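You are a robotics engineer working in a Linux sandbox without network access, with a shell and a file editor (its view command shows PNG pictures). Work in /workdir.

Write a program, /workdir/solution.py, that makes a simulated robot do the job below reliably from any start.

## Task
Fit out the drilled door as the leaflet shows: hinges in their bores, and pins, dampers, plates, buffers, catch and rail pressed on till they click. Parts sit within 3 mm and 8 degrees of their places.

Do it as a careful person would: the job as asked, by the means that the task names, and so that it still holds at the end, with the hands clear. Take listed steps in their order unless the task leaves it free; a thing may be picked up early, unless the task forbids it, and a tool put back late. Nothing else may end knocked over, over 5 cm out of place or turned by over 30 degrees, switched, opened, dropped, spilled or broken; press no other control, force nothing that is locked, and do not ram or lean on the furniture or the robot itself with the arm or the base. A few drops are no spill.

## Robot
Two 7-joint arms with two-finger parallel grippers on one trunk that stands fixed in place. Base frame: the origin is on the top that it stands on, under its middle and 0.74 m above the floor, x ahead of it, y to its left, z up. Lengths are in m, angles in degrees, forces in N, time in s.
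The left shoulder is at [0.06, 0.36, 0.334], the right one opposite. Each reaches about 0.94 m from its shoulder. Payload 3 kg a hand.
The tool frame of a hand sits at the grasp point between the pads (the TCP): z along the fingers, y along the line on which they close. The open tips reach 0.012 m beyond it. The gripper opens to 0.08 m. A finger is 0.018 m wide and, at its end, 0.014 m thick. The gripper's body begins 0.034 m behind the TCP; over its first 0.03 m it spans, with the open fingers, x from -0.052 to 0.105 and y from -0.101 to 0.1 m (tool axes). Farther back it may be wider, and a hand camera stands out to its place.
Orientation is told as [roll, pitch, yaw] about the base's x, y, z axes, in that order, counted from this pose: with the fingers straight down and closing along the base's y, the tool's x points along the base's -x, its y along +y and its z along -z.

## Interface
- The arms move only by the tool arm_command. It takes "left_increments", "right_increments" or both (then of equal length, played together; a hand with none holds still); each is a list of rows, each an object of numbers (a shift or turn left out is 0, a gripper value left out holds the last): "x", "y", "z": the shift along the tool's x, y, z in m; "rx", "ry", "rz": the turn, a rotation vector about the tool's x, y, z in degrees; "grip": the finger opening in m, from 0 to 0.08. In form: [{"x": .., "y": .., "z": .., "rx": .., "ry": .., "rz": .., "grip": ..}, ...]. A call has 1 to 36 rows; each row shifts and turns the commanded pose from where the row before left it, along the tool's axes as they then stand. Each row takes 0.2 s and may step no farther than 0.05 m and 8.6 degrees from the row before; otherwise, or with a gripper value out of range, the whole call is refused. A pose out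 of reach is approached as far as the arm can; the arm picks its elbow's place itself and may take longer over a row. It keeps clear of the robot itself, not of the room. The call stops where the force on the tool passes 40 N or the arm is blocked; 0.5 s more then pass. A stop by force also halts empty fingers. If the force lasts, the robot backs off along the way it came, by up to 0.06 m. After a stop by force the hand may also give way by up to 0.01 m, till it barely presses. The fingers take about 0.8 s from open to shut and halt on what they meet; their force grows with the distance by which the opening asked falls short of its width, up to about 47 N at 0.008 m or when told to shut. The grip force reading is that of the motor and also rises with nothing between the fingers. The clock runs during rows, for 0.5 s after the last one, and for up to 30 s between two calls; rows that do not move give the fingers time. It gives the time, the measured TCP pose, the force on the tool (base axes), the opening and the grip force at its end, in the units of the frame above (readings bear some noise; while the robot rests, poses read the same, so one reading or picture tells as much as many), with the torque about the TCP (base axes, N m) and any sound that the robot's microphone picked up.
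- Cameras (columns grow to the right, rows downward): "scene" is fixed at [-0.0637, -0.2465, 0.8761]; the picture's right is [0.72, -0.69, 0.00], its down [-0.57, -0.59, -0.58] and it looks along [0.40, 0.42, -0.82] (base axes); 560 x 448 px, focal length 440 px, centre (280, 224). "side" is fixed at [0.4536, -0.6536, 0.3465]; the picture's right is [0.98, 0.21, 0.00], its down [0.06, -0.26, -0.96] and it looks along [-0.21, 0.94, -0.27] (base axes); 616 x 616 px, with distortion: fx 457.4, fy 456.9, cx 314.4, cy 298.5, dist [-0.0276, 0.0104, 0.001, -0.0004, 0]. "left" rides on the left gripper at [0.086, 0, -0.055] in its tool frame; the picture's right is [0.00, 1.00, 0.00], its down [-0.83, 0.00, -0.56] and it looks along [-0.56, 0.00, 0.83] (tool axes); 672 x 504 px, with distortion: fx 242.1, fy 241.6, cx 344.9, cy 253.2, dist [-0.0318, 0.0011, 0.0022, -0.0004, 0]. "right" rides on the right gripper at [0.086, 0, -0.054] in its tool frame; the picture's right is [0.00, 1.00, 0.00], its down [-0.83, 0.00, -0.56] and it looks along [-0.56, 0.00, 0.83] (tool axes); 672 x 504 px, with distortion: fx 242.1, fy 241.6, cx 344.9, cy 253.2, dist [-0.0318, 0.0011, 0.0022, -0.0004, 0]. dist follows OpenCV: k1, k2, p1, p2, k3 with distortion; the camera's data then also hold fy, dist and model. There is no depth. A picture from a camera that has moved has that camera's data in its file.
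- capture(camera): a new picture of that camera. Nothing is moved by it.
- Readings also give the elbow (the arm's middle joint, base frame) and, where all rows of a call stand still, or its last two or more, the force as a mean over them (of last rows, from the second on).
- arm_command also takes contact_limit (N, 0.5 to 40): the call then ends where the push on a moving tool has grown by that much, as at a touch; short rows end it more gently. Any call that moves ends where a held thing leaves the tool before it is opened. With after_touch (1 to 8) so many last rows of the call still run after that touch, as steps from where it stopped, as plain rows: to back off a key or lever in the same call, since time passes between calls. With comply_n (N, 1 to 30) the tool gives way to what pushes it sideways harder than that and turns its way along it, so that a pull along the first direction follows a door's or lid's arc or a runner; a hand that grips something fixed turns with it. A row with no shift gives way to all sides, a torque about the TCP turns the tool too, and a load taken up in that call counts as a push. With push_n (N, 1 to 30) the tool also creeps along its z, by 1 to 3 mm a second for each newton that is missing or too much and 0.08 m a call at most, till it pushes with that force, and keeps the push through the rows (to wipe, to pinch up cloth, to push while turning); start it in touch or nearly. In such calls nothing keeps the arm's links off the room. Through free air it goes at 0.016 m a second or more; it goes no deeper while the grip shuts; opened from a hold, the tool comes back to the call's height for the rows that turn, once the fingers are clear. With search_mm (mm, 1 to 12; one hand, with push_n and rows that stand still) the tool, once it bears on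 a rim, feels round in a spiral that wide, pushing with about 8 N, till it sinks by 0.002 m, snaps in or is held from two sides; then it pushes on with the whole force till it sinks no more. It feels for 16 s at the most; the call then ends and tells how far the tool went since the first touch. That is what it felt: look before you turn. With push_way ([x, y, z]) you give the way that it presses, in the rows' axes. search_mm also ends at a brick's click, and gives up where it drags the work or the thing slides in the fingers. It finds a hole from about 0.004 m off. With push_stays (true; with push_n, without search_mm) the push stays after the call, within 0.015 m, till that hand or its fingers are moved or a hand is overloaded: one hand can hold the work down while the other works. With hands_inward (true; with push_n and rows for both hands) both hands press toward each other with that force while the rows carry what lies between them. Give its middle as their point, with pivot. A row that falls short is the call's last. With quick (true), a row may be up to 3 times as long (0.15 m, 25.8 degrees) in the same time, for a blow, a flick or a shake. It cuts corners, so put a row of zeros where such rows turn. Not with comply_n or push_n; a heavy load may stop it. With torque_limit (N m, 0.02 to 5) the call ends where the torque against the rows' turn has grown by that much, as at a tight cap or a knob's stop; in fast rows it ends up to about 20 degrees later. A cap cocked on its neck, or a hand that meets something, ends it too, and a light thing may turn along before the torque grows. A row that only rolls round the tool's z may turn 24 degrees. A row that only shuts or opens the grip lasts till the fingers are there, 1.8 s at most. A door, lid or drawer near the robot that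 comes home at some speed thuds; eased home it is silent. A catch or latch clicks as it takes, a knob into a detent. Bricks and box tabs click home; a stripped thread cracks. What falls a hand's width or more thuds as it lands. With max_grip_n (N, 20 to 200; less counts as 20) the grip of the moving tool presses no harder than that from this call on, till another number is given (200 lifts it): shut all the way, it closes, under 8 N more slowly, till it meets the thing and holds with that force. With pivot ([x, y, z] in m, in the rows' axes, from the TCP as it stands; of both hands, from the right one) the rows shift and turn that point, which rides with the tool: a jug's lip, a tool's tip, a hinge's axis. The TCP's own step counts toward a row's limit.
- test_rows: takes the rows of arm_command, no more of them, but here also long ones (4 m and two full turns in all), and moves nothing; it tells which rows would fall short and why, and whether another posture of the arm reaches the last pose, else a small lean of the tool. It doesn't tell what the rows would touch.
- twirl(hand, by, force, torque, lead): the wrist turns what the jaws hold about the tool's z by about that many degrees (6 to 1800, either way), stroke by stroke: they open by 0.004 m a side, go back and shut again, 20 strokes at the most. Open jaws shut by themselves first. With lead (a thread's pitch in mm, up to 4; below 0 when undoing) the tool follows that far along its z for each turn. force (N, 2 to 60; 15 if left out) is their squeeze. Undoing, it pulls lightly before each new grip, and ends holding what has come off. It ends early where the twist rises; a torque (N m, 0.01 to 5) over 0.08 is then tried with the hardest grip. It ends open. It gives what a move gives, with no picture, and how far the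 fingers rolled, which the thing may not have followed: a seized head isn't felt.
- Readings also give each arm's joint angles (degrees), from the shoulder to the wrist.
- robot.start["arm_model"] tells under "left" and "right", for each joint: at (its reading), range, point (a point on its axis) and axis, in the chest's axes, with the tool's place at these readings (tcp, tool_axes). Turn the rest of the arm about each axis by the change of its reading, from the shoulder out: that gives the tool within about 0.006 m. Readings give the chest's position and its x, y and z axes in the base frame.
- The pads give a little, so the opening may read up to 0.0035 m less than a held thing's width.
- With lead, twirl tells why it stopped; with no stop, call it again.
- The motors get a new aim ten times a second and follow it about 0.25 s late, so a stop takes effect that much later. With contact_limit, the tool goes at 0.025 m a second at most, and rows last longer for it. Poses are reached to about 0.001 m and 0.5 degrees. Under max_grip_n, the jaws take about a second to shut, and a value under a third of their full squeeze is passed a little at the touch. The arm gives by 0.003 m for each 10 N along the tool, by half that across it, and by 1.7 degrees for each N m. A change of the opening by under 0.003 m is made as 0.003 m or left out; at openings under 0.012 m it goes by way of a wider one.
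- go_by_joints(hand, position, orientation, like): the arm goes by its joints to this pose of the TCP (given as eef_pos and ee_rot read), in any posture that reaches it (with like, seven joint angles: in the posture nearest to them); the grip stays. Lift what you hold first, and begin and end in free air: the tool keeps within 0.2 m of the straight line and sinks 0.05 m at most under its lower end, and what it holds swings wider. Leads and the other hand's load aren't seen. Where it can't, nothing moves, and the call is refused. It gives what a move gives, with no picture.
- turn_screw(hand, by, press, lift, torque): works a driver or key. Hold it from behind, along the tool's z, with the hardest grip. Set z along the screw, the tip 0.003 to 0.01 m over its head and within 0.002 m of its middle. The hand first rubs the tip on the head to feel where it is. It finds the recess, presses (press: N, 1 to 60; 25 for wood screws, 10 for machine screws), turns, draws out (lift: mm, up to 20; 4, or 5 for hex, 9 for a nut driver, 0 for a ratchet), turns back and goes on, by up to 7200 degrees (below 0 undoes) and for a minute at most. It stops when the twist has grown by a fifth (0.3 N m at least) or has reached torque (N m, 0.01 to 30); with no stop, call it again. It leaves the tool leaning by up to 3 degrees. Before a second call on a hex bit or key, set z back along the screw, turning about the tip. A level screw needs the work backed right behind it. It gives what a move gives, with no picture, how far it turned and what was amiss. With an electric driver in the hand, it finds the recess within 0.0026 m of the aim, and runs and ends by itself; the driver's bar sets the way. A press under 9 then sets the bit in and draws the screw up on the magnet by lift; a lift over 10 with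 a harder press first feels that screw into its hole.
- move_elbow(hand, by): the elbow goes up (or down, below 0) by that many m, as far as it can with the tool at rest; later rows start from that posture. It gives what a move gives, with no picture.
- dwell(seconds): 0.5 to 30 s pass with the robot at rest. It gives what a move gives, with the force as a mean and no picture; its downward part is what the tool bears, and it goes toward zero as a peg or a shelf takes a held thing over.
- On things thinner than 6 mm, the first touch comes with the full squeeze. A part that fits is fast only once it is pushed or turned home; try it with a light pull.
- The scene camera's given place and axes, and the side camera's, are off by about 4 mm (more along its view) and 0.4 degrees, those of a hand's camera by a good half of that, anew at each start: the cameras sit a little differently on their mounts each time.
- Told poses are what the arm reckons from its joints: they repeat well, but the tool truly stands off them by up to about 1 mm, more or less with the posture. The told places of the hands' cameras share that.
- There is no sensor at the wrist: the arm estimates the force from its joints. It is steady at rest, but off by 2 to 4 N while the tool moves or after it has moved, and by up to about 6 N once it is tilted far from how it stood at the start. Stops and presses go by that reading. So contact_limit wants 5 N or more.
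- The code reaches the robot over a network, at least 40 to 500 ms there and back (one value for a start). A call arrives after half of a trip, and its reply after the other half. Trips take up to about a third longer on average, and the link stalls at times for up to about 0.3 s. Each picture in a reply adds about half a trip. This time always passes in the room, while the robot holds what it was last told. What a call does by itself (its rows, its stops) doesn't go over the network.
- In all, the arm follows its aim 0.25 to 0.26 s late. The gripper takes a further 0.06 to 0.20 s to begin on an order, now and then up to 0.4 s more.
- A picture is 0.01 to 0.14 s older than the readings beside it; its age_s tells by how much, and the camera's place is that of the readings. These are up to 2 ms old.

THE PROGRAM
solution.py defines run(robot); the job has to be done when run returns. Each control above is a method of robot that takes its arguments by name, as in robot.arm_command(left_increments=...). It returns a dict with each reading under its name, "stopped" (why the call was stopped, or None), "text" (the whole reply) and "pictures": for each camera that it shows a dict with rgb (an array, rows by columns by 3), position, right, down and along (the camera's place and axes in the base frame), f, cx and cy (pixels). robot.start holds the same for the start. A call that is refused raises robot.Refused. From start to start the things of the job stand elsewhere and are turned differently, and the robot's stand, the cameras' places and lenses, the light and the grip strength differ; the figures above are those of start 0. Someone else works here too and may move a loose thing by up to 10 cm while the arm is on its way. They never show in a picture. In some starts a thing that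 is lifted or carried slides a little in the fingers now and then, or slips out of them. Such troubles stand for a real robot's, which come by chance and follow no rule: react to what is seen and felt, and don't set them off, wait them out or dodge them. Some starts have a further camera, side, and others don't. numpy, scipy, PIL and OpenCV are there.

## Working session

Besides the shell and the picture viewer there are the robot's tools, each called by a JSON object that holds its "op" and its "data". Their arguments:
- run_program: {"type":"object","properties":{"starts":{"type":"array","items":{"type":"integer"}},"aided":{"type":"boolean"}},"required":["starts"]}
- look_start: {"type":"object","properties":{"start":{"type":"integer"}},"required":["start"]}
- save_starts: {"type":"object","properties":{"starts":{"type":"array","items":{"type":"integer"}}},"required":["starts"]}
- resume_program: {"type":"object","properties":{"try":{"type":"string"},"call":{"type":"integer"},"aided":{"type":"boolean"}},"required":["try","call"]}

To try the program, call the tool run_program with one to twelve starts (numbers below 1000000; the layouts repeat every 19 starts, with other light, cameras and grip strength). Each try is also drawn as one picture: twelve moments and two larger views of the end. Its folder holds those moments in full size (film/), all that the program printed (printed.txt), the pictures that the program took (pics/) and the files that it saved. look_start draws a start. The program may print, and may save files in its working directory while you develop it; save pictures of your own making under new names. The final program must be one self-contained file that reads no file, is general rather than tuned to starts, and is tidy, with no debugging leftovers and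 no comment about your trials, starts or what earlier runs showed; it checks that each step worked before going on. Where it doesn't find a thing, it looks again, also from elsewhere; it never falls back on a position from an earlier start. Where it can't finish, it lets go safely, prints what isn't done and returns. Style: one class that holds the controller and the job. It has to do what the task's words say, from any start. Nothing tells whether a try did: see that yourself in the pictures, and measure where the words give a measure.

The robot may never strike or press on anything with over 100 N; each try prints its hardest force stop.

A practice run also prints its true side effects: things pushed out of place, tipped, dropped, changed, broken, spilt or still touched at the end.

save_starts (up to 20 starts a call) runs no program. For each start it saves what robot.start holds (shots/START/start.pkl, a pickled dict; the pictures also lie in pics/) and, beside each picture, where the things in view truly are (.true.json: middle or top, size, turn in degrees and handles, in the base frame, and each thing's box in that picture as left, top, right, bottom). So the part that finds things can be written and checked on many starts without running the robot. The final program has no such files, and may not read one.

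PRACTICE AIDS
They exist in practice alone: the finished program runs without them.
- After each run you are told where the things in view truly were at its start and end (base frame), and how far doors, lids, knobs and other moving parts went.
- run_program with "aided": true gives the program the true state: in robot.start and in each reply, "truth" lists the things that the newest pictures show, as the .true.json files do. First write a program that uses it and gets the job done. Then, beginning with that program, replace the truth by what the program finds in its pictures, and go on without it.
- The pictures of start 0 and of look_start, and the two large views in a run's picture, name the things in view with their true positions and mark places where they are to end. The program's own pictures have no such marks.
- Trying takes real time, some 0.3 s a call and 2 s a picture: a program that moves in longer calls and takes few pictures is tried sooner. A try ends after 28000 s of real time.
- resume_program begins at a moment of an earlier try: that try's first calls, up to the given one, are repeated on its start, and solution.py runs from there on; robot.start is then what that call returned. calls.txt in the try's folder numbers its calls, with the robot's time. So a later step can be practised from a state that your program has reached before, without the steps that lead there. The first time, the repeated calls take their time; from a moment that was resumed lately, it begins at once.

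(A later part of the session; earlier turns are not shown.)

```bash
cd /workdir; sed -n 1,420p dev/src/d_ctl.py
```

```text
from c_vis import *

# ---------------------------------------------------------------- the controller and the job

CAMERA = at(86, 0, -55) @ turn(Y, -34) @ turn(Z, 90)
STAND_OFF, HOVER = 35, 14
SIDEWAYS_GIVE = 0.15


def ceiling(height):
    """The space under a height, for the arms to keep out of while it is not known what stands there."""
    return box(0, 900, -1000, 1000, 0, height)


def tilt(poses):
    """How far the tools point away from straight down."""
    return np.degrees(np.arccos(np.clip(-poses[..., 2, 2], -1, 1)))


def crowding(gap, least, scale):
    """The cost of coming this close to something."""
    return np.where(gap > least, 3 * np.exp((least - np.maximum(gap, least)) / scale), np.inf)


def centre(thing):
    return put(thing.pose, thing.shape.middle)


class DoorFitter:
    def __init__(self, robot):
        self.robot = robot
        self.random = np.random.default_rng(0)
        self.arms, self.fixed = [], [TABLE, *TRUNK]
        for name, model in robot.start["arm_model"].items():
            sign = np.sign(model["axis"][0][2])
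            shoulder = 1000 * np.add(robot.start["chest position"], model["point"][1])
            self.arms.append(Record(name=name, signs=np.array([sign, 1] * 3 + [sign]), limits=np.array(model["range"]),
                                    shoulder=shoulder, side=np.sign(shoulder[1]), correction=np.eye(4), load=None,
                                    parked=np.array([-45, -30, 0, 141, 0, 69, 0.0]), refused=[], balks=0))
            foot = shift(shoulder * [1, 1, 0])
            self.fixed += [cylinder(66, 0, 280, foot), cylinder(98, 0, 150, foot), box(-160, -40, -95, 95, 0, 120, foot)]
        self.unknown = ceiling(290)
        self.board = self.door = self.leaflet = None
        self.parts, self.mislaid, self.doubts = [], [], []
        self.seats = [Record(shape=form, pose=pose, part=None, done=False, steps=0) for form, pose in SEATS]
        self.door_in_doubt = False
        self.clicks = self.snags = 0
        self.note(robot.start)

    # ------------------------------------------------------------ what is where

    def things(self, *but):
        return [thing for thing in (self.board, self.door, self.leaflet, *self.parts)
                if thing and not any(thing is one for one in but)]

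    def scenery(self, *but):
        return np.concatenate([self.fixed] + [place(thing.pose, thing.shape.solids) for thing in self.things(*but)])

    def supports(self):
        return np.concatenate([[TABLE]] + [place(thing.pose, thing.shape.solids) for thing in (self.board, self.door)])

    def other(self, arm):
        return self.arms[arm is self.arms[0]]

    def body(self, arm):
        upper, lower, _ = arm_solids(arm, arm.joints)
        return np.concatenate([upper, lower, place(arm.pose, hand_solids(arm.opening))])

    def add_part(self, form, pose, score):
        self.parts.append(Record(shape=form, pose=pose, rating=score, seat=None, tries=0, moves=0))
        self.log("found", form.name, centre(self.parts[-1]), score)
        return self.parts[-1]

    def relocate(self, thing, pose):
        for part in self.parts if thing is self.door else ():
            if part.seat:
                part.pose = pose @ inv(thing.pose) @ part.pose
        thing.pose = pose

    def lose(self, part):
        """Forgets a part and marks the place for a new look."""
        self.parts = [one for one in self.parts if one is not part]
        self.mislaid.append(centre(part) * [1, 1, 0])
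        self.unseat(part)

    def unseat(self, part):
        if part.seat:
            part.seat.part, part.seat.done, part.seat = None, False, None

    def note(self, reply):
        for arm in self.arms:
            roll, pitch, yaw = reply[arm.name + "_ee_rot"]
            pose = (shift(1000 * np.array(reply[arm.name + "_eef_pos"]))
                    @ turn(Z, yaw) @ turn(Y, pitch) @ turn(X, roll) @ DOWN)
            if arm.load:
                arm.load.pose = pose @ inv(arm.pose) @ arm.load.pose
            arm.pose = pose
            arm.joints = np.array(reply[arm.name + "_joint angles"])
            arm.opening = 1000 * reply[arm.name + "_finger_gap"]
            arm.force = np.array(reply[arm.name + "_contact_force"])
        self.clicks += sum(row.count("snap") + row.count("click") for row in reply["text"].splitlines()
                           if row.startswith("heard"))
        for arm in self.arms:
            if arm.load and arm.opening < 1.5:
                part, arm.load = arm.load, None
                self.lose(part)
                raise Setback("the %s has slipped away" % part.shape.name)
        return reply

    # ------------------------------------------------------------ moving

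    def command(self, arm, rows, **options):
        return self.note(self.robot.arm_command(**{arm.name + "_increments": rows}, **options))

    def glide(self, arm, goal, step=15, **options):
        """Moves the tool in a straight line; tells whether the move ran to its end."""
        change = inv(arm.pose) @ goal
        spin = turn_vector(change)
        count = int(max(norm(change[:3, 3]) / step, norm(spin) / 6)) + 1
        rows = [dict(zip(("x", "y", "z", "rx", "ry", "rz"),
                         np.r_[put(turn(spin, -i / count), change[:3, 3]) / 1000 / count, spin / count].tolist()))
                for i in range(count)]
        return not self.command(arm, rows, **options)["stopped"]

    def shun(self, arm, joints):
        """Notes a posture that the arm will not take."""
        arm.refused = arm.refused[-5:] + [joints]

    def steer(self, arm, goal):
        """Brings the tool precisely to a pose close by, through free air."""
        for tolerance in 0.4, 0.6, 0.8:
            self.glide(arm, goal)
            if norm((arm.pose - goal)[:2, 3]) < tolerance:
                return
        if norm((arm.pose - goal)[:3, 3]) > 2:
            self.shun(arm, arm.joints)
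            raise Setback("the hand does not get where it should")

    def lift(self, arm, height):
        if height > 0:
            self.glide(arm, at(z=height) @ arm.pose)

    def grip(self, arm, opening):
        self.command(arm, [{"grip": float(min(opening, 80)) / 1000}])

    def spread(self, arm):
        """Opens the fingers out of the camera's view, well above the table."""
        if arm.opening < 70 and not arm.load:
            self.lift(arm, 115 - arm.pose[2, 3])
            self.grip(arm, 80)

    def carried(self, arm):
        """The solids of the hand and its load, in the tool's frame."""
        load = [place(inv(arm.pose) @ arm.load.pose, arm.load.shape.solids)] if arm.load else []
        return np.concatenate([hand_solids(arm.opening), *load])

    def gateway(self, arm, pose, like, rise=0):
        """Where a free, straight way up from a tool pose leaves the low space, and the joint angles there."""
        carried = self.carried(arm)
        if not rise and not 0 < -clearance(place(pose, carried), self.unknown) < 150:
            return pose, None
        slants = np.vstack([Z, unit(Z / 10 - pose[:3, 2]), (turn(Z, np.arange(0, 360, 45)) @ turn(Y, 20))[:, :3, 2],
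                            unit(Z + self.random.uniform(-1, 1, (60, 3)) * [1, 1, 0])])
        spins = self.random.normal(0, 14, slants.shape) * (np.arange(len(slants)) >= 10)[:, None]
        depth = -clearance(place(pose @ turn(spins), carried), self.unknown)
        moves = slants * (np.clip(depth, rise, 160)[:, None] + 4) / np.maximum(slants[:, 2:], 0.55)
        trails = shift(np.linspace(0, moves, 9, axis=1)) @ pose @ turn(np.linspace(0, spins, 9, axis=1))
        gaps = clearance(place(trails, carried), [*self.scenery(arm.load), *self.body(self.other(arm))])
        joints, cost = best_postures(arm, trails[:, -1], like, pull=0.03)
        cost += (3 * np.exp(-gaps[:, 1:].min(1) / 4) + 3 * np.exp(-gaps[:, -1] / 8) + 5 * (1 - slants[:, 2])
                 + norm(spins, axis=1) / 12 + spins.any(1))
        return trails[cost.argmin(), -1], joints[cost.argmin()] if np.isfinite(cost.min()) else None

    def room(self, arm, joints):
        """The clearance of the arm and its load at each of these joint angles: from things and from the unknown."""
        upper, lower, tool = arm_solids(arm, joints)
        lower, partner = np.concatenate([lower, place(tool, self.carried(arm))], 1), self.body(self.other(arm))
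        known = clearance(lower, np.concatenate([self.scenery(arm.load), partner]))
        return np.array([np.minimum(known, clearance(upper, [*partner, *TRUNK])), clearance(lower, self.unknown)])

    def passable(self, arm, start, end):
        """Whether the direct way keeps well clear of things, and leaves and enters the low space steeply."""
        joints = np.linspace(start, end, int(abs(end - start).max() / 1.5) + 4)
        if any(abs(joints[3:] - refused).max(1).min() < min(8, abs(start - refused).max()) for refused in arm.refused):
            return False
        if arm.balks < 2 and slackness(joints).min() < min(slackness(start) - 2, slackness(end) - 2, 17):
            return False
        spots, room = arm_frames(arm, joints)[-1][:, :2, 3], self.room(arm, joints)
        needed = [room[:, [i]] + [norm(joints - joints[i], axis=1) / 2, 2 * norm(spots - spots[i], axis=1) - 30]
                  for i in (0, -1)]
        return (room > np.minimum(np.minimum(*needed), [[20], [0]]) - 1.5).all()

    def route(self, arm, goal):
        """Joint angles to pass through on a free and low way to the goal, or None."""
        if self.passable(arm, arm.joints, goal):
            return [goal]
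        ends = np.array([arm.joints, goal])
        tools = arm_frames(arm, ends)[-1]
        raised = combine(shift(np.outer([25, 50, 80, 120, 200], Z)), tools)
        backed = (tools @ shift(np.outer([40, 100], -Z))[:, None]).reshape(-1, 4, 4)
        spots = self.random.uniform([250, -350, 120], [480, 350, 400], (60, 3)) + arm.shoulder * Y / 2
        aloft = shift(spots) @ turn(Z, self.random.uniform(-150, 150, 60)) @ DOWN
        between = np.linspace(*ends, 7)[1:-1].repeat(8, 0) + self.random.normal(0, 8, (40, 7))
        arched = arm_frames(arm, between)[-1]
        arched[:, 2, 3] = np.maximum(arched[:, 2, 3], self.random.uniform(130, 330, 40))
        nodes, cost = best_postures(arm, np.concatenate([raised, backed, aloft, arched]),
                                    np.concatenate([np.tile(ends, (37, 1)), between]), pull=0.05)
        nodes = nodes[np.isfinite(cost) & (slackness(nodes) > 17)]
        bent = np.concatenate([nodes[:10], np.linspace(*ends, 9)])
        bent = bent[(bent[:, 5] < 20) & (abs(bent[:, 4]) > 60)]
        bent[:, 5] = 20
        nodes = np.concatenate([nodes, bent])
        nodes = np.concatenate([ends, nodes[(self.room(arm, nodes).T > [10, 0]).all(1)]])
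        toll = np.minimum(10 * strain_of(arm, nodes), 200) + arm_frames(arm, nodes)[-1][:, 2, 3] / (4 if arm.load else 20)
        queue, reached = [(0, 0, [0])], set()
        while queue:
            _, spent, path = heapq.heappop(queue)
            if path[-1] in reached or len(path) > 1 and not self.passable(arm, *nodes[path[-2:]]):
                continue
            if path[-1] == 1:
                return list(nodes[path[1:]])
            reached.add(path[-1])
            for i in set(range(len(nodes))) - reached if len(path) < 6 else ():
                total = spent + norm(nodes[i] - nodes[path[-1]]) + toll[i] * (i != 1)
                heapq.heappush(queue, (total + norm(nodes[i] - goal), total, path + [i]))

    def swing(self, arm, goal):
        """Goes straight to these joint angles in short legs; tells whether it arrived."""
        for joints in np.linspace(arm.joints, goal, int(abs(goal - arm.joints)[:6].max() / 55) + 2)[1:]:
            tool = arm_frames(arm, joints)[-1]
            angles = Rotation.from_matrix((tool @ DOWN)[:3, :3]).as_euler("xyz", degrees=True)
            try:
                reply = self.note(self.robot.go_by_joints(hand=arm.name, position=(tool[:3, 3] / 1000).tolist(),
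                                                          orientation=angles.tolist(), like=joints.tolist()))
            except self.robot.Refused:
                self.shun(arm, joints)
                return False
            if reply["stopped"] or abs(arm.joints - joints).max() > 40:
                return False
        return True

    def travel(self, arm, goal):
        """Goes to these joint angles round all that is known; tells whether it arrived."""
        way_out, joints = self.gateway(arm, arm.pose, arm.joints, rise=50 * (arm.balks == 3))
        if joints is not None:
            self.glide(arm, way_out, step=20)
        route = self.route(arm, goal)
        arrived = bool(route) and all(self.swing(arm, joints) for joints in route)
        arm.balks = 0 if arrived else arm.balks % 3 + 1
        return arrived

    def go_above(self, arm, pose, like=None):
        """Goes to where the straight way down to a pose begins; tells whether any of that way is left."""
        for _ in range(3):
            joints, cost = best_postures(arm, pose[None], *((arm.joints, 0) if like is None else (like, 0.1)))
            entry = self.gateway(arm, pose, joints[0])[1]
            if np.isfinite(cost[0]) and self.travel(arm, joints[0] if entry is None else entry):
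                return entry is not None
        raise Setback("no free way for the %s arm" % arm.name)

    def go_to(self, arm, pose, like=None):
        if self.go_above(arm, pose, like) and not self.glide(arm, pose):
            raise Setback("the %s hand is stopped on its way" % arm.name)

    def go_near(self, arm, pose, like):
        """Goes straight to a pose if that is a short, free way, and else through the open space."""
        change = inv(arm.pose) @ pose
        trail = arm.pose @ shift(np.linspace(0, change[:3, 3], 12)) @ turn(np.linspace(0, turn_vector(change), 12))
        gaps = clearance(place(trail, self.carried(arm)), self.scenery(arm.load))
        if norm(change[:3, 3]) > 110 or abs(like - arm.joints).max() > 50 or gaps.min() < min(gaps[0], gaps[-1], 6) - 1:
            self.go_to(arm, pose, like)
        else:
            self.glide(arm, pose)

    def park(self, arm):
        if abs(arm.joints - arm.parked).max() > 10:
            self.go_to(arm, arm_frames(arm, arm.parked)[-1], arm.parked)

    # ------------------------------------------------------------ looking

    def capture(self, arm):
        picture = self.robot.capture(camera=arm.name)["pictures"][arm.name]
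        own = self.body(arm)
        own = own[norm(own[:, :3, 3] - put(arm.pose, CAMERA[:3, 3]), axis=1) > 50]
        return make_view(picture, arm.correction, np.concatenate([own, self.body(self.other(arm))]))

    def observe(self, arm, points, distance, count, target=None):
        """Takes pictures that show the points from about that distance and from different sides."""
        screens = np.concatenate([self.scenery(target), self.body(self.other(arm))])
        views, draw, size = [], self.random.uniform, 300
        while len(views) < count and size < 3000:
            tools = turn(Z, draw(-180, 180, size)) @ DOWN @ turn(Y, draw(-25, 45, size)) @ turn(X, draw(-20, 20, size))
            bearing = unit(np.c_[draw(-0.5, 0.5, size), draw(-0.45, 0.1, size), np.ones(size)])
            aim = put(CAMERA, bearing * distance * draw(0.9, 1.1 + size / 3000, (size, 1)))
            tools = shift(self.random.choice(points, size)) @ tools @ shift(-aim)
            hands = place(tools, hand_solids(arm.opening))
            tools = tools[(clearance(hands, screens) >= 20) & (clearance(hands, self.unknown) > 2)]
            joints, cost = best_postures(arm, tools, arm.joints, pull=0.008)
            local = put(inv(tools @ CAMERA), points)
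            worth = (abs(local[..., 0]) < 1.1 * local[..., 2]) & (abs(local[..., 1] / local[..., 2] + 0.35) < 0.55)
            worth = worth * np.minimum(1, distance / norm(local, axis=2)) ** 2
            eyes = (tools @ CAMERA)[:, None, :3, 3] + 0 * points
            for view in views:
                alike = (unit(eyes - points) * unit(view.pose[:3, 3] - points)).sum(2)
                near = np.minimum(1, distance / norm(view.pose[:3, 3] - points, axis=1)) ** 2
                worth *= 1 - in_sight(view, points, screens) * near * (0.4 + 0.55 * np.exp(4 * (alike - 1)))
            for i in np.nonzero(np.isfinite(cost))[0]:
                worth[i] *= ~blocked(points, eyes[i], screens)
            cost -= 3 * np.log(worth.mean(1) + 1e-9)
            order = np.argsort(cost)[:40]
            order = order[cost[order] < 40]
            if any(self.travel(arm, joints[i]) for i in order[self.room(arm, joints[order])[0] > 12][:4]):
                views.append(self.capture(arm))
            else:
                size *= 3
        if not views:
            raise Setback("no place to look from")
        return views

    def close_views(self, arm, part, count):
        """Pictures of a part from near by, without the edges of other things."""
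        views = self.observe(arm, centre(part) + grid(6, 6, 6).reshape(-1, 3)[::2] + 3 * Z, 150, count, part)
        return [without(view, self.things(part), self.scenery()) for view in views]

    def refit(self, thing, views, slack=(3, 3, 0.3, 0.02, 0.02, 1), sigmas=(4, 3, 2, 1.5, 1, 0.8), pinch=None):
        """Corrects a thing's pose by these views; tells whether they agree that it is there."""
        pose, matched, visible = fit(thing.shape, thing.pose, views, self.scenery(thing), slack, sigmas, pinch)
        self.log("refit", thing.shape.name, (pose - thing.pose)[:3, 3], turn_vector(pose @ inv(thing.pose)), matched, visible)
        if matched < (0.45 if thing is self.door else 0.3) * (visible - 20):
            return False
        self.relocate(thing, pose)
        return True

    def find_workplace(self):
        """Finds the board, the door and the leaflet from above."""
        for arm in self.arms:
            self.lift(arm, 350 - arm.pose[2, 3])
        views = []
        for x, y in ((330, 150), (390, 0), (360, 300)):
            for arm in self.arms:
                self.park(self.other(arm))
                self.go_to(arm, at(x, y * arm.side, 380) @ DOWN)
                views.append(self.capture(arm))
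            board = locate(BOARD, at(310, 0, 9), (72, 336), views, ())
            door = locate(DOOR, board[0] @ at(z=18), (48, 48), views, ())
            leaflet = locate(LEAFLET, board[0] @ at(170, 0, -9), (72, 120), views, ())
            self.log("workplace", [(pose[:3, 3], turn_vector(pose)[2].round(1), round(share, 2)) for pose, share in (board, door, leaflet)])
            if min(board[1], door[1], leaflet[1]) > 0.3:
                self.board, self.door, self.leaflet = (Record(shape=form, pose=found[0]) for form, found in (
                    (BOARD, board), (DOOR, door), (LEAFLET, leaflet)))
                self.unknown = ceiling(88)
                self.fixed += [box(-400, 600, 650 * side, 1100 * side, -9, 150, board[0]) for side in (1, -1)]
                return
        raise Setback("the door is not to be seen")

    def calibrate(self, arm):
        """Learns how the camera sits on the hand, by turning the hand above the door."""
        self.park(self.other(arm))
        poses = combine(self.door.pose, shift(grid(20, 90, 20) + 105 * Z), turn(Z, np.arange(0, 360, 45)), DOWN)
        joints, cost = best_postures(arm, poses, arm.joints, pull=0)
        turns = np.repeat(joints[np.argsort(cost)[:60], None], 4, 1)
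        turns[..., 6] = arm.limits[6].mean() + np.array([-130, -45, 45, 130])
        room = self.room(arm, turns.reshape(-1, 7))[0].reshape(-1, 4)
        views = [self.capture(arm) for joints in turns[(room > 15).sum(1).argmax()]
                 if self.room(arm, joints[None])[0, 0] > 15 and self.travel(arm, joints)]
        pose, matched, visible = fit(DOOR, self.door.pose, views, self.scenery(self.door), (20, 20, 0.001, 0.2, 0.2, 5),
                                     (6, 5, 4, 3, 2, 1.5, 1, 1, 0.8, 0.8), calibrate=True)
        if len(views) < 3 or matched < 0.4 * visible:
            raise Setback("the %s camera cannot be calibrated" % arm.name)
        arm.correction = inv(views[0].told) @ views[0].pose
        self.door.pose = shift(pose[:3, 3]) @ turn(Z, turn_vector(pose)[2])
        self.log("calibrated", len(views), matched / visible, pose[:3, 3], turn_vector(pose), arm.correction[:3, 3], turn_vector(arm.correction) * 10)

    def survey(self, arm, middle, reach, count):
        """Looks over an area afresh and notes the loose parts in it."""
        self.park(self.other(arm))
        self.spread(arm)
        points = grid(*reach, 3) + middle
        points[..., 2] = floor(points.reshape(-1, 3), self.supports()).reshape(points.shape[:2]) + 7
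        ground = clearance(place(shift(points), [cylinder(1, 0, 1)]),
                           [*self.fixed[1:], *place(self.leaflet.pose, LEAFLET.solids)], 8.0) > 6
        views = self.observe(arm, points[::14, ::14][ground[::14, ::14]] + 15 * Z, 250, count)
        for thing in self.board, self.door, self.leaflet:
            self.refit(thing, views, (3, 3, 0.001, 0.001, 0.001, 1))
        self.parts = [part for part in self.parts
                      if part.seat or (abs(centre(part) - middle)[:2] > np.subtract(reach, 15)).any()]
        if not any(part.shape is RAIL for part in self.parts):
            self.find_rail(views, points[8::16, 8::16][ground[8::16, 8::16]])
        screens = self.scenery()
        views = [without(view, self.things(), screens) for view in views]
        for rated, form, pose in discover(points, ground, views, self.supports(), screens):
            if all(clearance(place(pose, form.solids), place(part.pose, part.shape.solids)) > -1 for part in self.parts):
                self.add_part(form, pose, rated)

    def find_rail(self, views, spots):
        """Looks for the rail in its rack, and else lying about the spots."""
        rail = self.add_part(RAIL, self.board.pose @ at(0, -315, 5) @ turn(Z, 90), 0)
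        if self.refit(rail, views, (1, 1, 0.5, 1, 1, 0.5)):
            return
        self.parts.pop()
        screens = self.scenery()
        views = [without(view, self.things(), screens) for view in views]
        readings = [reading for spot in spots if (best := clearest(views, spot, screens, 2))
                    for reading in recognise([RAIL], spot, best, self.supports(), screens, 32, coarse=4)]
        rated, _, pose = max(readings, key=lambda reading: reading[0], default=(0, RAIL, None))
        if rated > RAIL.radius:
            self.add_part(RAIL, settled(RAIL, pose), rated)

    def survey_table(self):
        for arm in self.arms:
            self.survey(arm, put(self.board.pose, [15, 275 * arm.side, 0]), (315, 300), 7)

    def handiest(self, spot):
        """The arm that is best placed to look at a spot; after setbacks, at times the other one."""
        arm = min(self.arms, key=lambda arm: abs(norm((spot - arm.shoulder)[:2]) - 450))
        return self.other(arm) if self.snags % 4 == 3 else arm

    def look_round(self):
        """Looks afresh at the place from which a part has gone."""
        spot = self.mislaid[-1]
```

```bash
cd /workdir; sed -n 420,720p dev/src/d_ctl.py
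```

```text
        spot = self.mislaid[-1]
        self.survey(self.handiest(spot), spot, (140, 140), 4)
        self.doubts.append(self.mislaid.pop())

    def find_door(self, arm):
        """Finds the door again from above."""
        self.park(self.other(arm))
        views = self.observe(arm, put(self.door.pose, grid(110, 170, 55).reshape(-1, 3) + 2 * Z), 260, 3)
        if not self.refit(self.door, views, (5, 5, 0.001, 0.001, 0.001, 2)):
            pose, share = locate(DOOR, self.door.pose, (120, 120), views, ())
            if share < 0.3:
                raise Setback("the door is not to be seen")
            self.relocate(self.door, pose)
        self.door_in_doubt = False
        for seat in self.seats:
            if seat.shape is HINGE and seat.part and not self.pinned(seat):
                self.check_hinge(seat.part, views)

    def pinned(self, cup):
        return any(seat.part and seat.shape is PIN and norm((seat.pose - cup.pose)[:3, 3]) < 40 for seat in self.seats)

    def check_hinge(self, part, views):
        """A hinge that has turned or risen in its bore counts as loose again."""
        poses = combine(part.pose, shift(np.outer([0, 5, 10], Z)), turn(Z, np.arange(-30, 31, 5)))
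        scores = sweep(HINGE, poses, np.zeros((1, 3)), views, self.scenery(part), 2)
        pose = fit(HINGE, poses[scores.argmax()], views, self.scenery(part), (1, 1, 2, 3, 3, 5))[0]
        error = inv(part.pose) @ pose
        self.log("hinge off by", error[:3, 3], turn_vector(error))
        if error[2, 3] > 3 or abs(turn_vector(error)[2]) > 4:
            part.pose = pose
            self.unseat(part)

    def examine(self, part):
        """What the thing at a part's place is and how it lies, seen from close by; None if there is nothing."""
        arm = self.handiest(centre(part))
        self.park(self.other(arm))
        self.spread(arm)
        views, form = self.close_views(arm, part, 3), part.shape
        readings = recognise(() if form is RAIL else SMALL_PARTS, centre(part), views, self.supports(),
                             self.scenery(part), hints=[(form, part.pose), (form, part.pose @ form.flip)])
        self.log("inspect", form.name, [(round(r), f.name, round(p[2, 2], 1)) for r, f, p in readings[:4]], put(readings[0][2], readings[0][1].middle))
        rated, form, pose = readings[0]
        if rated > form.evidence:
            return rated, form, settled(form, pose, Z / 2 + part.pose[:3, 2] * (part.shape is form))

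    def inspect(self, part):
        """Makes sure of a loose part before it is taken."""
        reading = self.examine(part)
        if not reading:
            self.lose(part)
            raise Setback("the %s is not where it was" % part.shape.name)
        part.rating, part.shape, part.pose = reading

    # ------------------------------------------------------------ planning

    def ways(self, arm, poses, grasps, part, rise, least=0.4, pull=0):
        """For each grasp, the easiest of the part's poses to use it at: cost, pose and joint angles.

        The hand has to be free to rise by so much and to back off along its fingers.
        """
        obstacles = self.scenery(part)
        tools, which = combine(poses, grasps["pose"]), np.tile(np.arange(len(grasps)), len(poses))
        alive = np.nonzero((tilt(tools) < 50) & (abs(tools[:, 2, 1]) < 0.45))[0]
        hands = hands_of(grasps)
        snug = clearance(place(tools[alive], hands[which[alive]]), obstacles, 4.0)
        alive, snug = alive[snug > least], snug[snug > least]
        tools, which = tools[alive], which[alive]
        gap = np.min([clearance(place(moved, hands[which]), obstacles, 7.0) for moved in (
            at(z=4) @ tools, at(z=rise / 2) @ tools, at(z=rise) @ tools, tools @ at(z=-STAND_OFF / 2),
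            tools @ at(z=-STAND_OFF))], 0)
        joints, strain = best_postures(arm, tools, arm.joints, pull)
        strain += blocked(tools[:, :3, 3] + 2 * Z, (tools @ at(z=-STAND_OFF / 2) @ CAMERA)[:, :3, 3], obstacles)
        partner = grown(arm_solids(self.other(arm), self.other(arm).parked)[0], 9)
        limbs = np.concatenate([arm_solids(arm, joints)[1], place(tools, PALM[-1:])], 1)
        strain += crowding(np.minimum(clearance(limbs, [*obstacles, *partner], 40.0),
                                      clearance(place(at(z=50), limbs), partner, 40.0)), 5, 10)
        found = Record(cost=np.full((len(poses), len(grasps)), np.inf), joints=np.zeros((len(poses), len(grasps), 7)))
        found.joints.reshape(-1, 7)[alive] = joints
        found.cost.flat[alive] = (grasps["cost"][which] + (tilt(tools) / 35) ** 2 + crowding(gap, least, 1.5) + strain
                                  + crowding(snug, least, 1) / 2 + self.random.uniform(0, self.snags, len(alive)))
        best = found.cost.argmin(0), np.arange(len(grasps))
        return Record(cost=found.cost[best], poses=poses[best[0]], joints=found.joints[best])

    def target(self, seat):
        return self.door.pose @ seat.pose

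    def fitting_costs(self, arm, part, seat):
        """How hard it is to fit the part with each of its grasps."""
        form = part.shape
        cost, fitting = np.full(len(form.grasps), np.inf), form.grasps["use"] == FITTING
        cost[fitting] = self.ways(arm, self.target(seat) @ form.symmetry, form.grasps[fitting], part,
                                  form.travel + HOVER).cost
        return cost

    def meeting(self, giver, part, grasp, onward):
        """How to pass a part held by this grasp to the other hand, given the onward costs of that hand's grasps."""
        form, taker, draw = part.shape, self.other(giver), self.random.integers
        choices = np.repeat(np.argsort(onward)[:80], len(form.symmetry))
        choices = self.random.permutation(choices[np.isfinite(onward[choices])])[:500]
        takes = form.grasps[choices]
        takes["pose"] = form.symmetry[draw(len(form.symmetry), size=len(takes))] @ takes["pose"]
        hands = hands_of(takes, 4)
        giving = place(grasp["pose"], hand_solids(grasp["width"]))
        leaving = place(grasp["pose"] @ shift([0 * Z, -15 * Z]), hand_solids(grasp["width"] + SPREAD)).reshape(-1, 4, 4)
        gap = np.minimum(clearance(place(takes["pose"] @ at(z=-15), hands), giving, 8.0),
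                         clearance(place(takes["pose"], hands), [*giving, *leaving], 8.0))
        cost = onward[choices] + crowding(gap, 1.2, 2)
        if not np.isfinite(cost).any():
            return Record(cost=np.inf)
        k = self.random.choice(np.argsort(cost)[:min(25, np.isfinite(cost).sum())], 4000)
        spots = self.random.uniform([230, -120, 110], [400, 120, 220], (4000, 3))
        poses = shift(spots) @ turn(Rotation.random(4000, self.random).as_rotvec(degrees=True))
        gives, gets = poses @ grasp["pose"], poses @ takes["pose"][k]
        cost = (cost[k] + (tilt(gives) / 70) ** 2 + (tilt(gets) / 70) ** 2 + spots[:, 2] / 200
                + giver.side * (gives[:, 1, 2] - gets[:, 1, 2]) + 1.5)
        i = np.argsort(cost)[:400]
        (give_joints, give_strain), (get_joints, get_strain) = (
            best_postures(arm, tools[i], arm.joints, pull=0) for arm, tools in ((giver, gives), (taker, gets)))
        cost, plans = cost[i] + give_strain + get_strain, [Record(cost=np.inf)]
        for j in np.argsort(cost)[:min(40, np.isfinite(cost).sum())]:
            limbs = [np.concatenate(arm_solids(arm, joints[j])[:2]) for arm, joints in ((giver, give_joints), (taker, get_joints))]
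            palms = [place(tools[i[j]], PALM) for tools in (gives, gets)]
            gap = min(clearance(limbs[0], [*limbs[1], *palms[1]], 60.0), clearance(limbs[1], palms[0], 60.0),
                      clearance(np.concatenate([limbs[0][3:], limbs[1][3:], *palms]), self.scenery(part), 60.0),
                      clearance(np.concatenate(palms), self.unknown, 60.0) + 25)
            plans.append(Record(cost=cost[j] + crowding(gap, 20, 15), pose=poses[i[j]], grasp=takes[k[i[j]]],
                                give_joints=give_joints[j], get_joints=get_joints[j]))
        return min(plans, key=lambda plan: plan.cost)

    def drags(self, part):
        """Plans to draw or roll a part under the fingertips to where there is more room round it."""
        edges, obstacles = put(part.pose, part.shape.edges[:, :3]), self.scenery(part)
        top = edges[edges[:, 2] > edges[:, 2].max() - 1].mean(0)
        pulls, below = put(turn(Z, np.arange(0, 360, 10)), [30 * X])[:, 0], floor(top[None], self.supports())
        moved = place(shift(0.5 * pulls + 3 * Z) @ part.pose, part.shape.solids)
        leeway = (clearance(moved, self.fixed[1:], 120.0) / 2 - abs(pulls @ part.pose[:3, 2]) * (part.shape.shaft > 0) / 10
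                  + clearance(moved, [solid for solid in obstacles if solid[2, 3] + solid[3, 2] > below + 1], 25.0))
        plans, left = [], leeway + self.random.uniform(0, 1 + 3 * self.doubt(part), len(pulls))
        for _ in range(3):
            i = left.argmax()
            left[pulls @ pulls[i] > 0.9 * 30 ** 2] = -np.inf
            trails = inv(part.pose) @ strokes(top + Z, pulls[i], obstacles, self.random)
            lengths = norm(trails[-1] - trails[0], axis=(1, 2))
            for arm in self.arms:
                ways = [self.ways(arm, part.pose[None], listed(poses, 0, 0, 0), part, 30) for poses in trails]
                cost = np.max([way.cost for way in ways], 0) - lengths / 10 + (leeway.max() - leeway[i]) / 2
                j = cost.argmin()
                plans.append(Record(cost=cost[j] + 34 - 4 * part.tries + 2 * self.doubt(part), arm=arm, use=DRAGGING,
                                    grasp=listed(trails[0], 0, 0, 0)[j], joints=ways[0].joints[j],
                                    pull=lengths[j] * unit(pulls[i])))
        return plans

    def plan(self, part, seat):
        """Which arm takes a loose part and how: to fit it, to pass it on, or to bring it into the open."""
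        form, plans = part.shape, []
        onward = {arm.name: self.fitting_costs(arm, part, seat) for arm in self.arms}

        def picks(arm, poses, grasps):
            ways = self.ways(arm, poses, grasps, part, 60)
            grasps = grasps.copy()
            grasps["pose"] = inv(part.pose) @ ways.poses @ grasps["pose"]
            return ways.cost, grasps, ways.joints

        def consider(i, use, rest):
            plans.append(Record(cost=cost[i] + rest, arm=arm, grasp=grasps[i], use=use, joints=joints[i]))

        for arm in self.arms:
            cost, grasps, joints = picks(arm, part.pose @ form.symmetry, form.grasps)
            direct = (cost + onward[arm.name]).argmin()
            consider(direct, FITTING, onward[arm.name][direct])
            consider(cost.argmin(), MOVING, 17 + 10 * part.moves)
            left, theirs = cost.copy(), onward[self.other(arm).name]
            left[grasps["use"] == FITTING] += 2
            for _ in range(8):
                i = left.argmin()
                if left[i] + theirs.min() + 5 < min(plan.cost for plan in plans):
                    consider(i, PASSING, 2 + self.meeting(arm, part, grasps[i], theirs).cost)
                left += 2 * (norm(form.grasps["pose"] - form.grasps["pose"][i], axis=(1, 2)) < 8)
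                left[i] = np.inf
        for good_enough in 20, 27, 34:
            if min(plan.cost for plan in plans) > good_enough:
                tight = tight_grasps(form, part.pose, self.scenery(part), self.random)
                for arm in self.arms:
                    cost, grasps, joints = picks(arm, part.pose[None], tight)
                    consider(cost.argmin(), MOVING, 18 + 10 * part.moves)
        if min(plan.cost for plan in plans) > 35 - 4 * part.tries:
            plans += self.drags(part)
        self.log("plans", form.name, [(p.arm.name[0], "MPFD"[p.use], round(float(p.cost), 1)) for p in plans if p.cost < 99])
        best = min(plans, key=lambda plan: plan.cost)
        if not np.isfinite(best.cost):
            raise Setback("no way to take the %s" % form.name)
        return best

    # ------------------------------------------------------------ handling

    def held(self, arm):
        """The grasp by which the arm holds its load now."""
        grasp = np.array([arm.grasp])
        grasp["pose"] = inv(arm.load.pose) @ arm.pose
        return grasp

    def approach(self, arm, part, grasp, joints):
        """Brings the open fingers to a part, after a last look at it; gives by what pose they miss it."""
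        hold = grasp["pose"]
        self.grip(arm, grasp["opening"])
        self.go_to(arm, part.pose @ hold @ at(z=-STAND_OFF), joints)
        before = centre(part)
        view = without(self.capture(arm), self.things(part), self.scenery())
        seen = self.refit(part, [view], (0.5, 0.5, 0.3, 0.3, 0.3, 1), (3, 2, 1.5, 1, 0.8))
        if not seen or norm(centre(part) - before) > 3.5:
            raise Setback("the %s has been moved" % part.shape.name)
        self.steer(arm, part.pose @ hold @ at(z=-14))
        self.glide(arm, part.pose @ hold @ at(z=0 if grasp["width"] else 5), step=2, contact_limit=6)
        self.log("reached", (inv(part.pose @ hold) @ arm.pose)[:3, 3], turn_vector(inv(part.pose @ hold) @ arm.pose))
        return inv(part.pose @ hold) @ arm.pose

    def take(self, arm, part, grasp, joints):
        """Closes the fingers on a part."""
        miss = self.approach(arm, part, grasp, joints)
        if norm(miss[:3, 3]) < 3.5:
            self.grip(arm, 0)
        error = arm.opening - grasp["width"] + 0.5
        if error > 2 or error < (0.4 * -grasp["width"] - 2 if grasp["use"] == MOVING else -3):
            self.withdraw(arm, grasp["opening"])
            raise Setback("the fingers do not close on the %s" % part.shape.name)
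        part.pose = arm.pose @ inv(grasp["pose"] @ shift(miss[:3, 3] * [1, 0, 1]) @ turn(turn_vector(miss) * Y))
        arm.load, arm.grasp = part, grasp

    def withdraw(self, arm, opening=None):
        """Lets go and backs off."""
        arm.load = None
        self.grip(arm, opening or arm.opening + SPREAD + 0.5)
        self.glide(arm, arm.pose @ at(z=-STAND_OFF), step=12)

    def drag(self, arm, part, plan):
        """Draws or rolls a part along under the shut fingertips."""
        self.approach(arm, part, plan.grasp, plan.joints)
        self.glide(arm, shift(plan.pull) @ arm.pose, step=1.2, push_n=8, push_way=(-arm.pose[2, :3]).tolist())
        self.glide(arm, arm.pose @ at(z=-STAND_OFF), step=8)
        self.lose(part)

    def doubt(self, part):
        """How often a part has been lost sight of at this part's place."""
        return sum(norm((centre(part) - spot)[:2]) < 8 for spot in self.doubts)

    def choose(self, form):
        """The most promising loose part of a kind: well seen, not hemmed in, or in the way on the door."""
        loose = [part for part in self.parts if part.shape is form and not part.seat]

        def promise(part):
            near = [norm(centre(one) - centre(part)) for one in loose]
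            on_door = (abs(put(inv(self.door.pose), centre(part)))[:2] < [110, 180]).all()
            return (min(part.rating / form.radius, 3) - part.tries - self.doubt(part)
                    - np.exp(-np.divide(near, 25)).sum() + 2 * on_door)

        return max(loose, key=promise, default=None)

    def fetch(self, seat):
        """Picks up a part for the seat."""
        part = self.choose(seat.shape)
        if not part or part.tries > 3:
            self.survey_table()
            raise Setback("no %s within reach" % seat.shape.name)
        try:
            self.inspect(part)
            self.compare(part)
            if part.shape is not seat.shape:
                raise Setback("that is no %s" % seat.shape.name)
            plan = self.plan(part, seat)
            self.park(self.other(plan.arm))
            if plan.use == DRAGGING:
                return self.drag(plan.arm, part, plan)
            self.take(plan.arm, part, plan.grasp, plan.joints)
        except Setback:
            part.tries += 1
            raise
        part.next = plan.use
        self.glide(plan.arm, at(z=max(30, seat.shape.travel + 8)) @ plan.arm.pose, step=5)

    def place_load(self, arm, views, leeway):
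        """Finds how the load sits between the pads; tells whether the views show it. One view can only confirm it."""
        part, form, screens = arm.load, arm.load.shape, self.scenery(arm.load)
        pivot, angles = shift(put(arm.pose, 5 * Z)), np.arange(-24, 25, 6)
        poses = pivot @ turn(arm.pose[:3, 1], angles) @ inv(pivot) @ part.pose
        shifts = grid(9, 9, 1.5).reshape(-1, 3) @ arm.pose[:3, [0, 2, 1]].T
        scores = sweep(form, poses, shifts, views, screens, 1.5) - 0.15 * abs(angles)[:, None] - 0.5 * norm(shifts, axis=1)
        i, j = np.unravel_index(scores.argmax(), scores.shape)
        fits = [fit(form, pose, views, screens, leeway, pinch=arm.pose)[0]
                for pose in (part.pose, shift(shifts[j]) @ poses[i], part.pose @ form.flip)]
        ratings = np.array([rating(form, pose, views, screens) for pose in fits]) - [0, 4, 12 + 100 * (form is PLATE)]
        self.log("load", form.name, len(views), ratings, shifts[j], angles[i], (fits[ratings.argmax()] - part.pose)[:3, 3], turn_vector(fits[ratings.argmax()] @ inv(part.pose)))
        best = fits[ratings.argmax()]
        stray = norm(put(best, form.edges[:, :3]) - put(fits[0], form.edges[:, :3]), axis=1).max()
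        seen = ratings.max() > form.evidence * 2 / 3 and (len(views) > 1 or stray < 2.5)
        if seen:
            part.pose = best
        return seen

    def sight_load(self, arm):
        """Finds the load by the camera of the hand that holds it, from which the rail's bar hides its posts."""
        if arm.load.shape is RAIL:
```

```bash
cd /workdir; sed -n 720,981p dev/src/d_ctl.py
```

```text
        if arm.load.shape is RAIL:
            return False
        view = without(self.capture(arm), self.things(arm.load), self.scenery())
        return self.place_load(arm, [view], (0.5, 0.2, 0.5, 0.5, 1.5, 0.5))

    def sight_load_across(self, arm):
        """Finds the load by the camera of the other hand."""
        viewer = self.other(arm)
        self.spread(viewer)
        if not self.place_load(arm, self.close_views(viewer, arm.load, 2), (2, 2, 2, 1.5, 2.5, 1.5)):
            raise Setback("the %s is not seen between the fingers" % arm.load.shape.name)

    def hand_over(self, giver, seat):
        """Passes the load to the other hand."""
        part, taker = giver.load, self.other(giver)
        self.sight_load(giver)
        onward = self.fitting_costs(taker, part, seat)
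        plan = self.meeting(giver, part, self.held(giver)[0], onward)
        if not np.isfinite(plan.cost):
            raise Setback("the hands cannot meet")
        self.park(taker)
        self.go_to(giver, plan.pose @ inv(part.pose) @ giver.pose, plan.give_joints)
        self.sight_load_across(giver)
        hand = place(part.pose @ plan.grasp["pose"], hand_solids(plan.grasp["opening"]))
        if clearance(hand, place(giver.pose, hand_solids(giver.opening))) < 0:
            raise Setback("the %s has slid in the fingers" % part.shape.name)
        self.take(taker, part, plan.grasp, plan.get_joints)
        part.next = FITTING
        self.withdraw(giver)

    def put_down(self, arm):
        """Lays the load on a free place of the door, where both hands can get at it."""
        part, form = arm.load, arm.load.shape
        self.park(self.other(arm))
        spots = put(self.door.pose, [[x, y, 0] for x in (25, -55) for y in (0, 30, -30, 110, -110)])
        free = clearance(place(shift(spots), [cylinder(form.radius, 1, 30)]), self.scenery(part, self.door, self.board), 40.0)
        spot = spots[(free - np.arange(len(spots)) + self.random.uniform(0, 5 * (part.moves + self.snags), len(spots))).argmax()]
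        rests = [poses for poses in resting_poses(form, spot, self.supports()) if poses[0, 2, 3] > spot[2] - 1]
        way = self.ways(arm, at(z=1.5) @ combine(np.concatenate(rests), form.symmetry), self.held(arm), part, 40, -1.5)
        if not np.isfinite(way.cost[0]):
            raise Setback("no place to lay the %s" % form.name)
        goal = way.poses[0] @ inv(part.pose) @ arm.pose
        self.go_to(arm, at(z=14) @ goal, way.joints[0])
        if not self.glide(arm, at(z=-6) @ goal, step=1, contact_limit=5):
            self.lift(arm, 0.6)
        part.moves, part.tries = part.moves + 1, 0
        self.withdraw(arm)

    # ------------------------------------------------------------ fitting

    def push(self, arm, force):
        """Pushes straight down, easing off what presses sideways, till a click is heard or the tool sinks no more."""
        clicks, idle, ease = self.clicks, arm.force, 0 * Z
        for attempt in range(6):
            before = arm.pose[2, 3]
            rows = [dict(zip("xyz", (ease @ arm.pose[:3, :3] / 2000).tolist()))] * 2 + [{}] * 6
            self.command(arm, rows, push_n=force, push_way=(-arm.pose[2, :3]).tolist())
            ease = SIDEWAYS_GIVE * (arm.force - idle) * [1, 1, 0]
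            if self.clicks > clicks or before - arm.pose[2, 3] < 1 and (norm(ease) < 0.7 or attempt > 1):
                return

    def sight_door(self, arm):
        """Corrects the door's pose for this posture of the arm; gives the view."""
        view = self.capture(arm)
        if not self.refit(self.door, [view], (3, 3, 1, 0.02, 0.02, 1)):
            self.door_in_doubt = True
            raise Setback("the door has been moved")
        return view

    def hold_over(self, arm, seat):
        """Brings the load precisely over its seat."""
        part, form = arm.load, seat.shape
        self.park(self.other(arm))
        way = self.ways(arm, self.target(seat) @ form.symmetry, self.held(arm), part, form.travel + HOVER, -1)
        if not np.isfinite(way.cost[0]):
            part.next = PASSING
            raise Setback("the %s cannot be fitted as it is held" % form.name)
        turned = inv(self.target(seat)) @ way.poses[0]

        def above(height):
            return at(z=form.travel + height) @ self.target(seat) @ turned @ inv(part.pose) @ arm.pose

        self.go_above(arm, above(HOVER), way.joints[0])
        if (not self.sight_load(arm) or self.snags % 4 == 2) and self.snags % 4 != 3:
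            self.sight_load_across(arm)
            self.sight_load(arm)
            self.park(self.other(arm))
        if not np.isfinite(self.ways(arm, self.target(seat) @ turned[None], self.held(arm), part, HOVER, -2).cost[0]):
            raise Setback("the %s has slid in the fingers" % form.name)
        self.compare(part)
        self.go_near(arm, above(HOVER), way.joints[0])
        view = self.sight_door(arm)
        if form is not RAIL and not self.refit(part, [view], (0.3, 0.1, 0.3, 0.3, 1, 0.3), (2, 1.5, 1, 0.8), arm.pose):
            self.sight_load(arm)
        self.compare(part)
        self.steer(arm, above(5))

    def insert(self, arm, seat):
        """Sets the load on its seat, pushes it in and lets go."""
        part, form = arm.load, seat.shape
        self.hold_over(arm, seat)
        clicks = self.clicks

        def height():
            return (part.pose - self.target(seat))[2, 3]

        def outside():
            return height() > (4 if form is RAIL else form.travel - 3.5) and self.clicks == clicks

        self.glide(arm, shift((self.target(seat) - part.pose)[:3, 3] - 2 * Z) @ arm.pose, step=2, contact_limit=8)
        self.log("height", height(), "of", form.travel)
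        if outside() and form.shaft:
            self.push(arm, 14)
        if outside():
            self.command(arm, [{}] * 3, push_n=12, search_mm=4, push_way=(-arm.pose[2, :3]).tolist())
            self.log("searched", height(), (part.pose - self.target(seat))[:2, 3])
        if not outside() and self.clicks == clicks and (form is not HINGE or height() > 1.5):
            self.push(arm, 12 if form is HINGE else 26)
        self.log("pushed", height(), (part.pose - self.target(seat))[:2, 3], self.clicks - clicks)
        if height() > (2.5 if form is HINGE else form.travel - 5) and self.clicks == clicks:
            self.lift(arm, form.travel + HOVER - height())
            self.door_in_doubt = True
            raise Setback("the %s does not go in" % form.name)
        self.withdraw(arm)
        part.seat, seat.part, part.pose = seat, part, self.target(seat)
        seat.done = form is HINGE or self.clicks > clicks
        self.sight_door(arm)
        self.compare(part)
        self.log("SEATED", form.name, seat.done)

    def press(self, seat):
        """Presses a part that sits on its seat with the fingertips till it clicks."""
        part, form = seat.part, seat.shape
        ways = [self.ways(arm, part.pose @ form.symmetry, form.presses, part, 30, pull=0.015) for arm in self.arms]
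        arm, way = min(zip(self.arms, ways), key=lambda pair: pair[1].cost.min())
        i, clicks = way.cost.argmin(), self.clicks
        if not np.isfinite(way.cost[i]):
            raise Setback("no way to press the %s" % form.name)
        relative = inv(part.pose) @ way.poses[i] @ form.presses["pose"][i]
        self.park(self.other(arm))
        self.grip(arm, form.presses["opening"][i])
        self.go_near(arm, at(z=max(form.travel, 20) + 5) @ part.pose @ relative, way.joints[i])
        self.sight_door(arm)
        home = part.pose @ relative
        self.steer(arm, at(z=max(form.travel, 12) + 2) @ home)
        missing = self.glide(arm, at(z=-6) @ home, step=2, contact_limit=7) and self.clicks == clicks
        for force in 18, 30:
            if not missing and self.clicks == clicks:
                self.push(arm, force)
        if not missing and self.clicks == clicks:
            self.glide(arm, at(z=-8) @ arm.pose, step=1)
        height = (arm.pose - home)[2, 3]
        self.lift(arm, max(form.travel, 30))
        self.log("PRESSED", form.name, height, self.clicks - clicks, missing)
        seat.done = self.clicks > clicks
        if missing:
            self.lose(part)
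        elif not seat.done:
            self.review(seat, height)
        if not seat.done:
            raise Setback("the %s does not click" % form.name)

    def review(self, seat, height):
        """Looks at a part that does not click at this height; unless it sits as it should, it counts as loose again."""
        part, home = seat.part, self.target(seat)
        part.pose = at(z=max(height, 0)) @ home
        reading = self.examine(part)
        _, form, pose = reading or (0, part.shape, part.pose)
        error = inv(home) @ pose
        if form is PLATE and height < 3:
            pose = pose @ form.flip
        elif form is seat.shape and error[2, 2] > 0.9 and norm(error[:2, 3]) < 4:
            part.pose = home
            return
        part.shape, part.pose = form, pose
        self.unseat(part)

    # ------------------------------------------------------------ the job

    def holder(self):
        return next((arm for arm in self.arms if arm.load), None)

    def advance(self, seat):
        """Does the next thing that brings a part home to the seat."""
        arm = self.holder()
        if self.door_in_doubt:
            self.find_door(arm or self.handiest(centre(self.door)))
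        elif self.mislaid and not arm:
            self.look_round()
        else:
            if seat.part:
                self.press(seat)
            elif not arm:
                self.fetch(seat)
            elif arm.load.shape is not seat.shape:
                self.put_down(arm)
            elif arm.load.next == FITTING:
                self.insert(arm, seat)
            elif arm.load.next == PASSING:
                self.hand_over(arm, seat)
            else:
                self.put_down(arm)
            self.snags = 0

    def fill_seats(self):
        """Works on the seats in their order, and changes the approach when setbacks recur."""
        while seat := next((seat for seat in self.seats if not seat.done), None):
            seat.steps += 1
            if seat.steps > 45 or self.snags > 15:
                raise Setback("the %s cannot be brought home" % seat.shape.name)
            try:
                self.advance(seat)
            except Setback as reason:
                self.snags += 1
                self.log("SETBACK", reason)
                if self.holder() and self.snags % 4 == 0:
                    part = self.holder().load
                    part.next = PASSING if part.next == MOVING else MOVING
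            self.checkpoint()

    def persist(self, action, *arguments):
        for tries_left in 2, 1, 0:
            try:
                return action(*arguments)
            except Setback:
                if not tries_left:
                    raise

    def let_go(self, arm):
        """Lays down what the hand still holds, or at least lowers it till it bears."""
        try:
            self.persist(self.put_down, arm)
        except Setback:
            if arm.load:
                self.glide(arm, at(z=-min(arm.pose[2, 3], 170)) @ arm.pose, step=5, contact_limit=6)
                self.withdraw(arm)

    def run(self):
        try:
            self.persist(self.find_workplace)
            for arm in self.arms:
                self.persist(self.calibrate, arm)
            self.persist(self.survey_table)
            self.checkpoint()
            self.fill_seats()
        except (Setback, self.robot.Refused) as reason:
            print("Stopped:", reason)
        self.finish()

    def finish(self):
        for action, arm in product((self.let_go, self.park), self.arms):
            try:
                if arm.load or action == self.park:
                    self.persist(action, arm)
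            except (Setback, self.robot.Refused) as reason:
                print("While clearing the hands:", reason)
        missing = [seat.shape.name for seat in self.seats if not seat.done]
        print("Not fitted: " + ", ".join(missing) if missing else "The door is fitted out.")


def run(robot):
    DoorFitter(robot).run()
```

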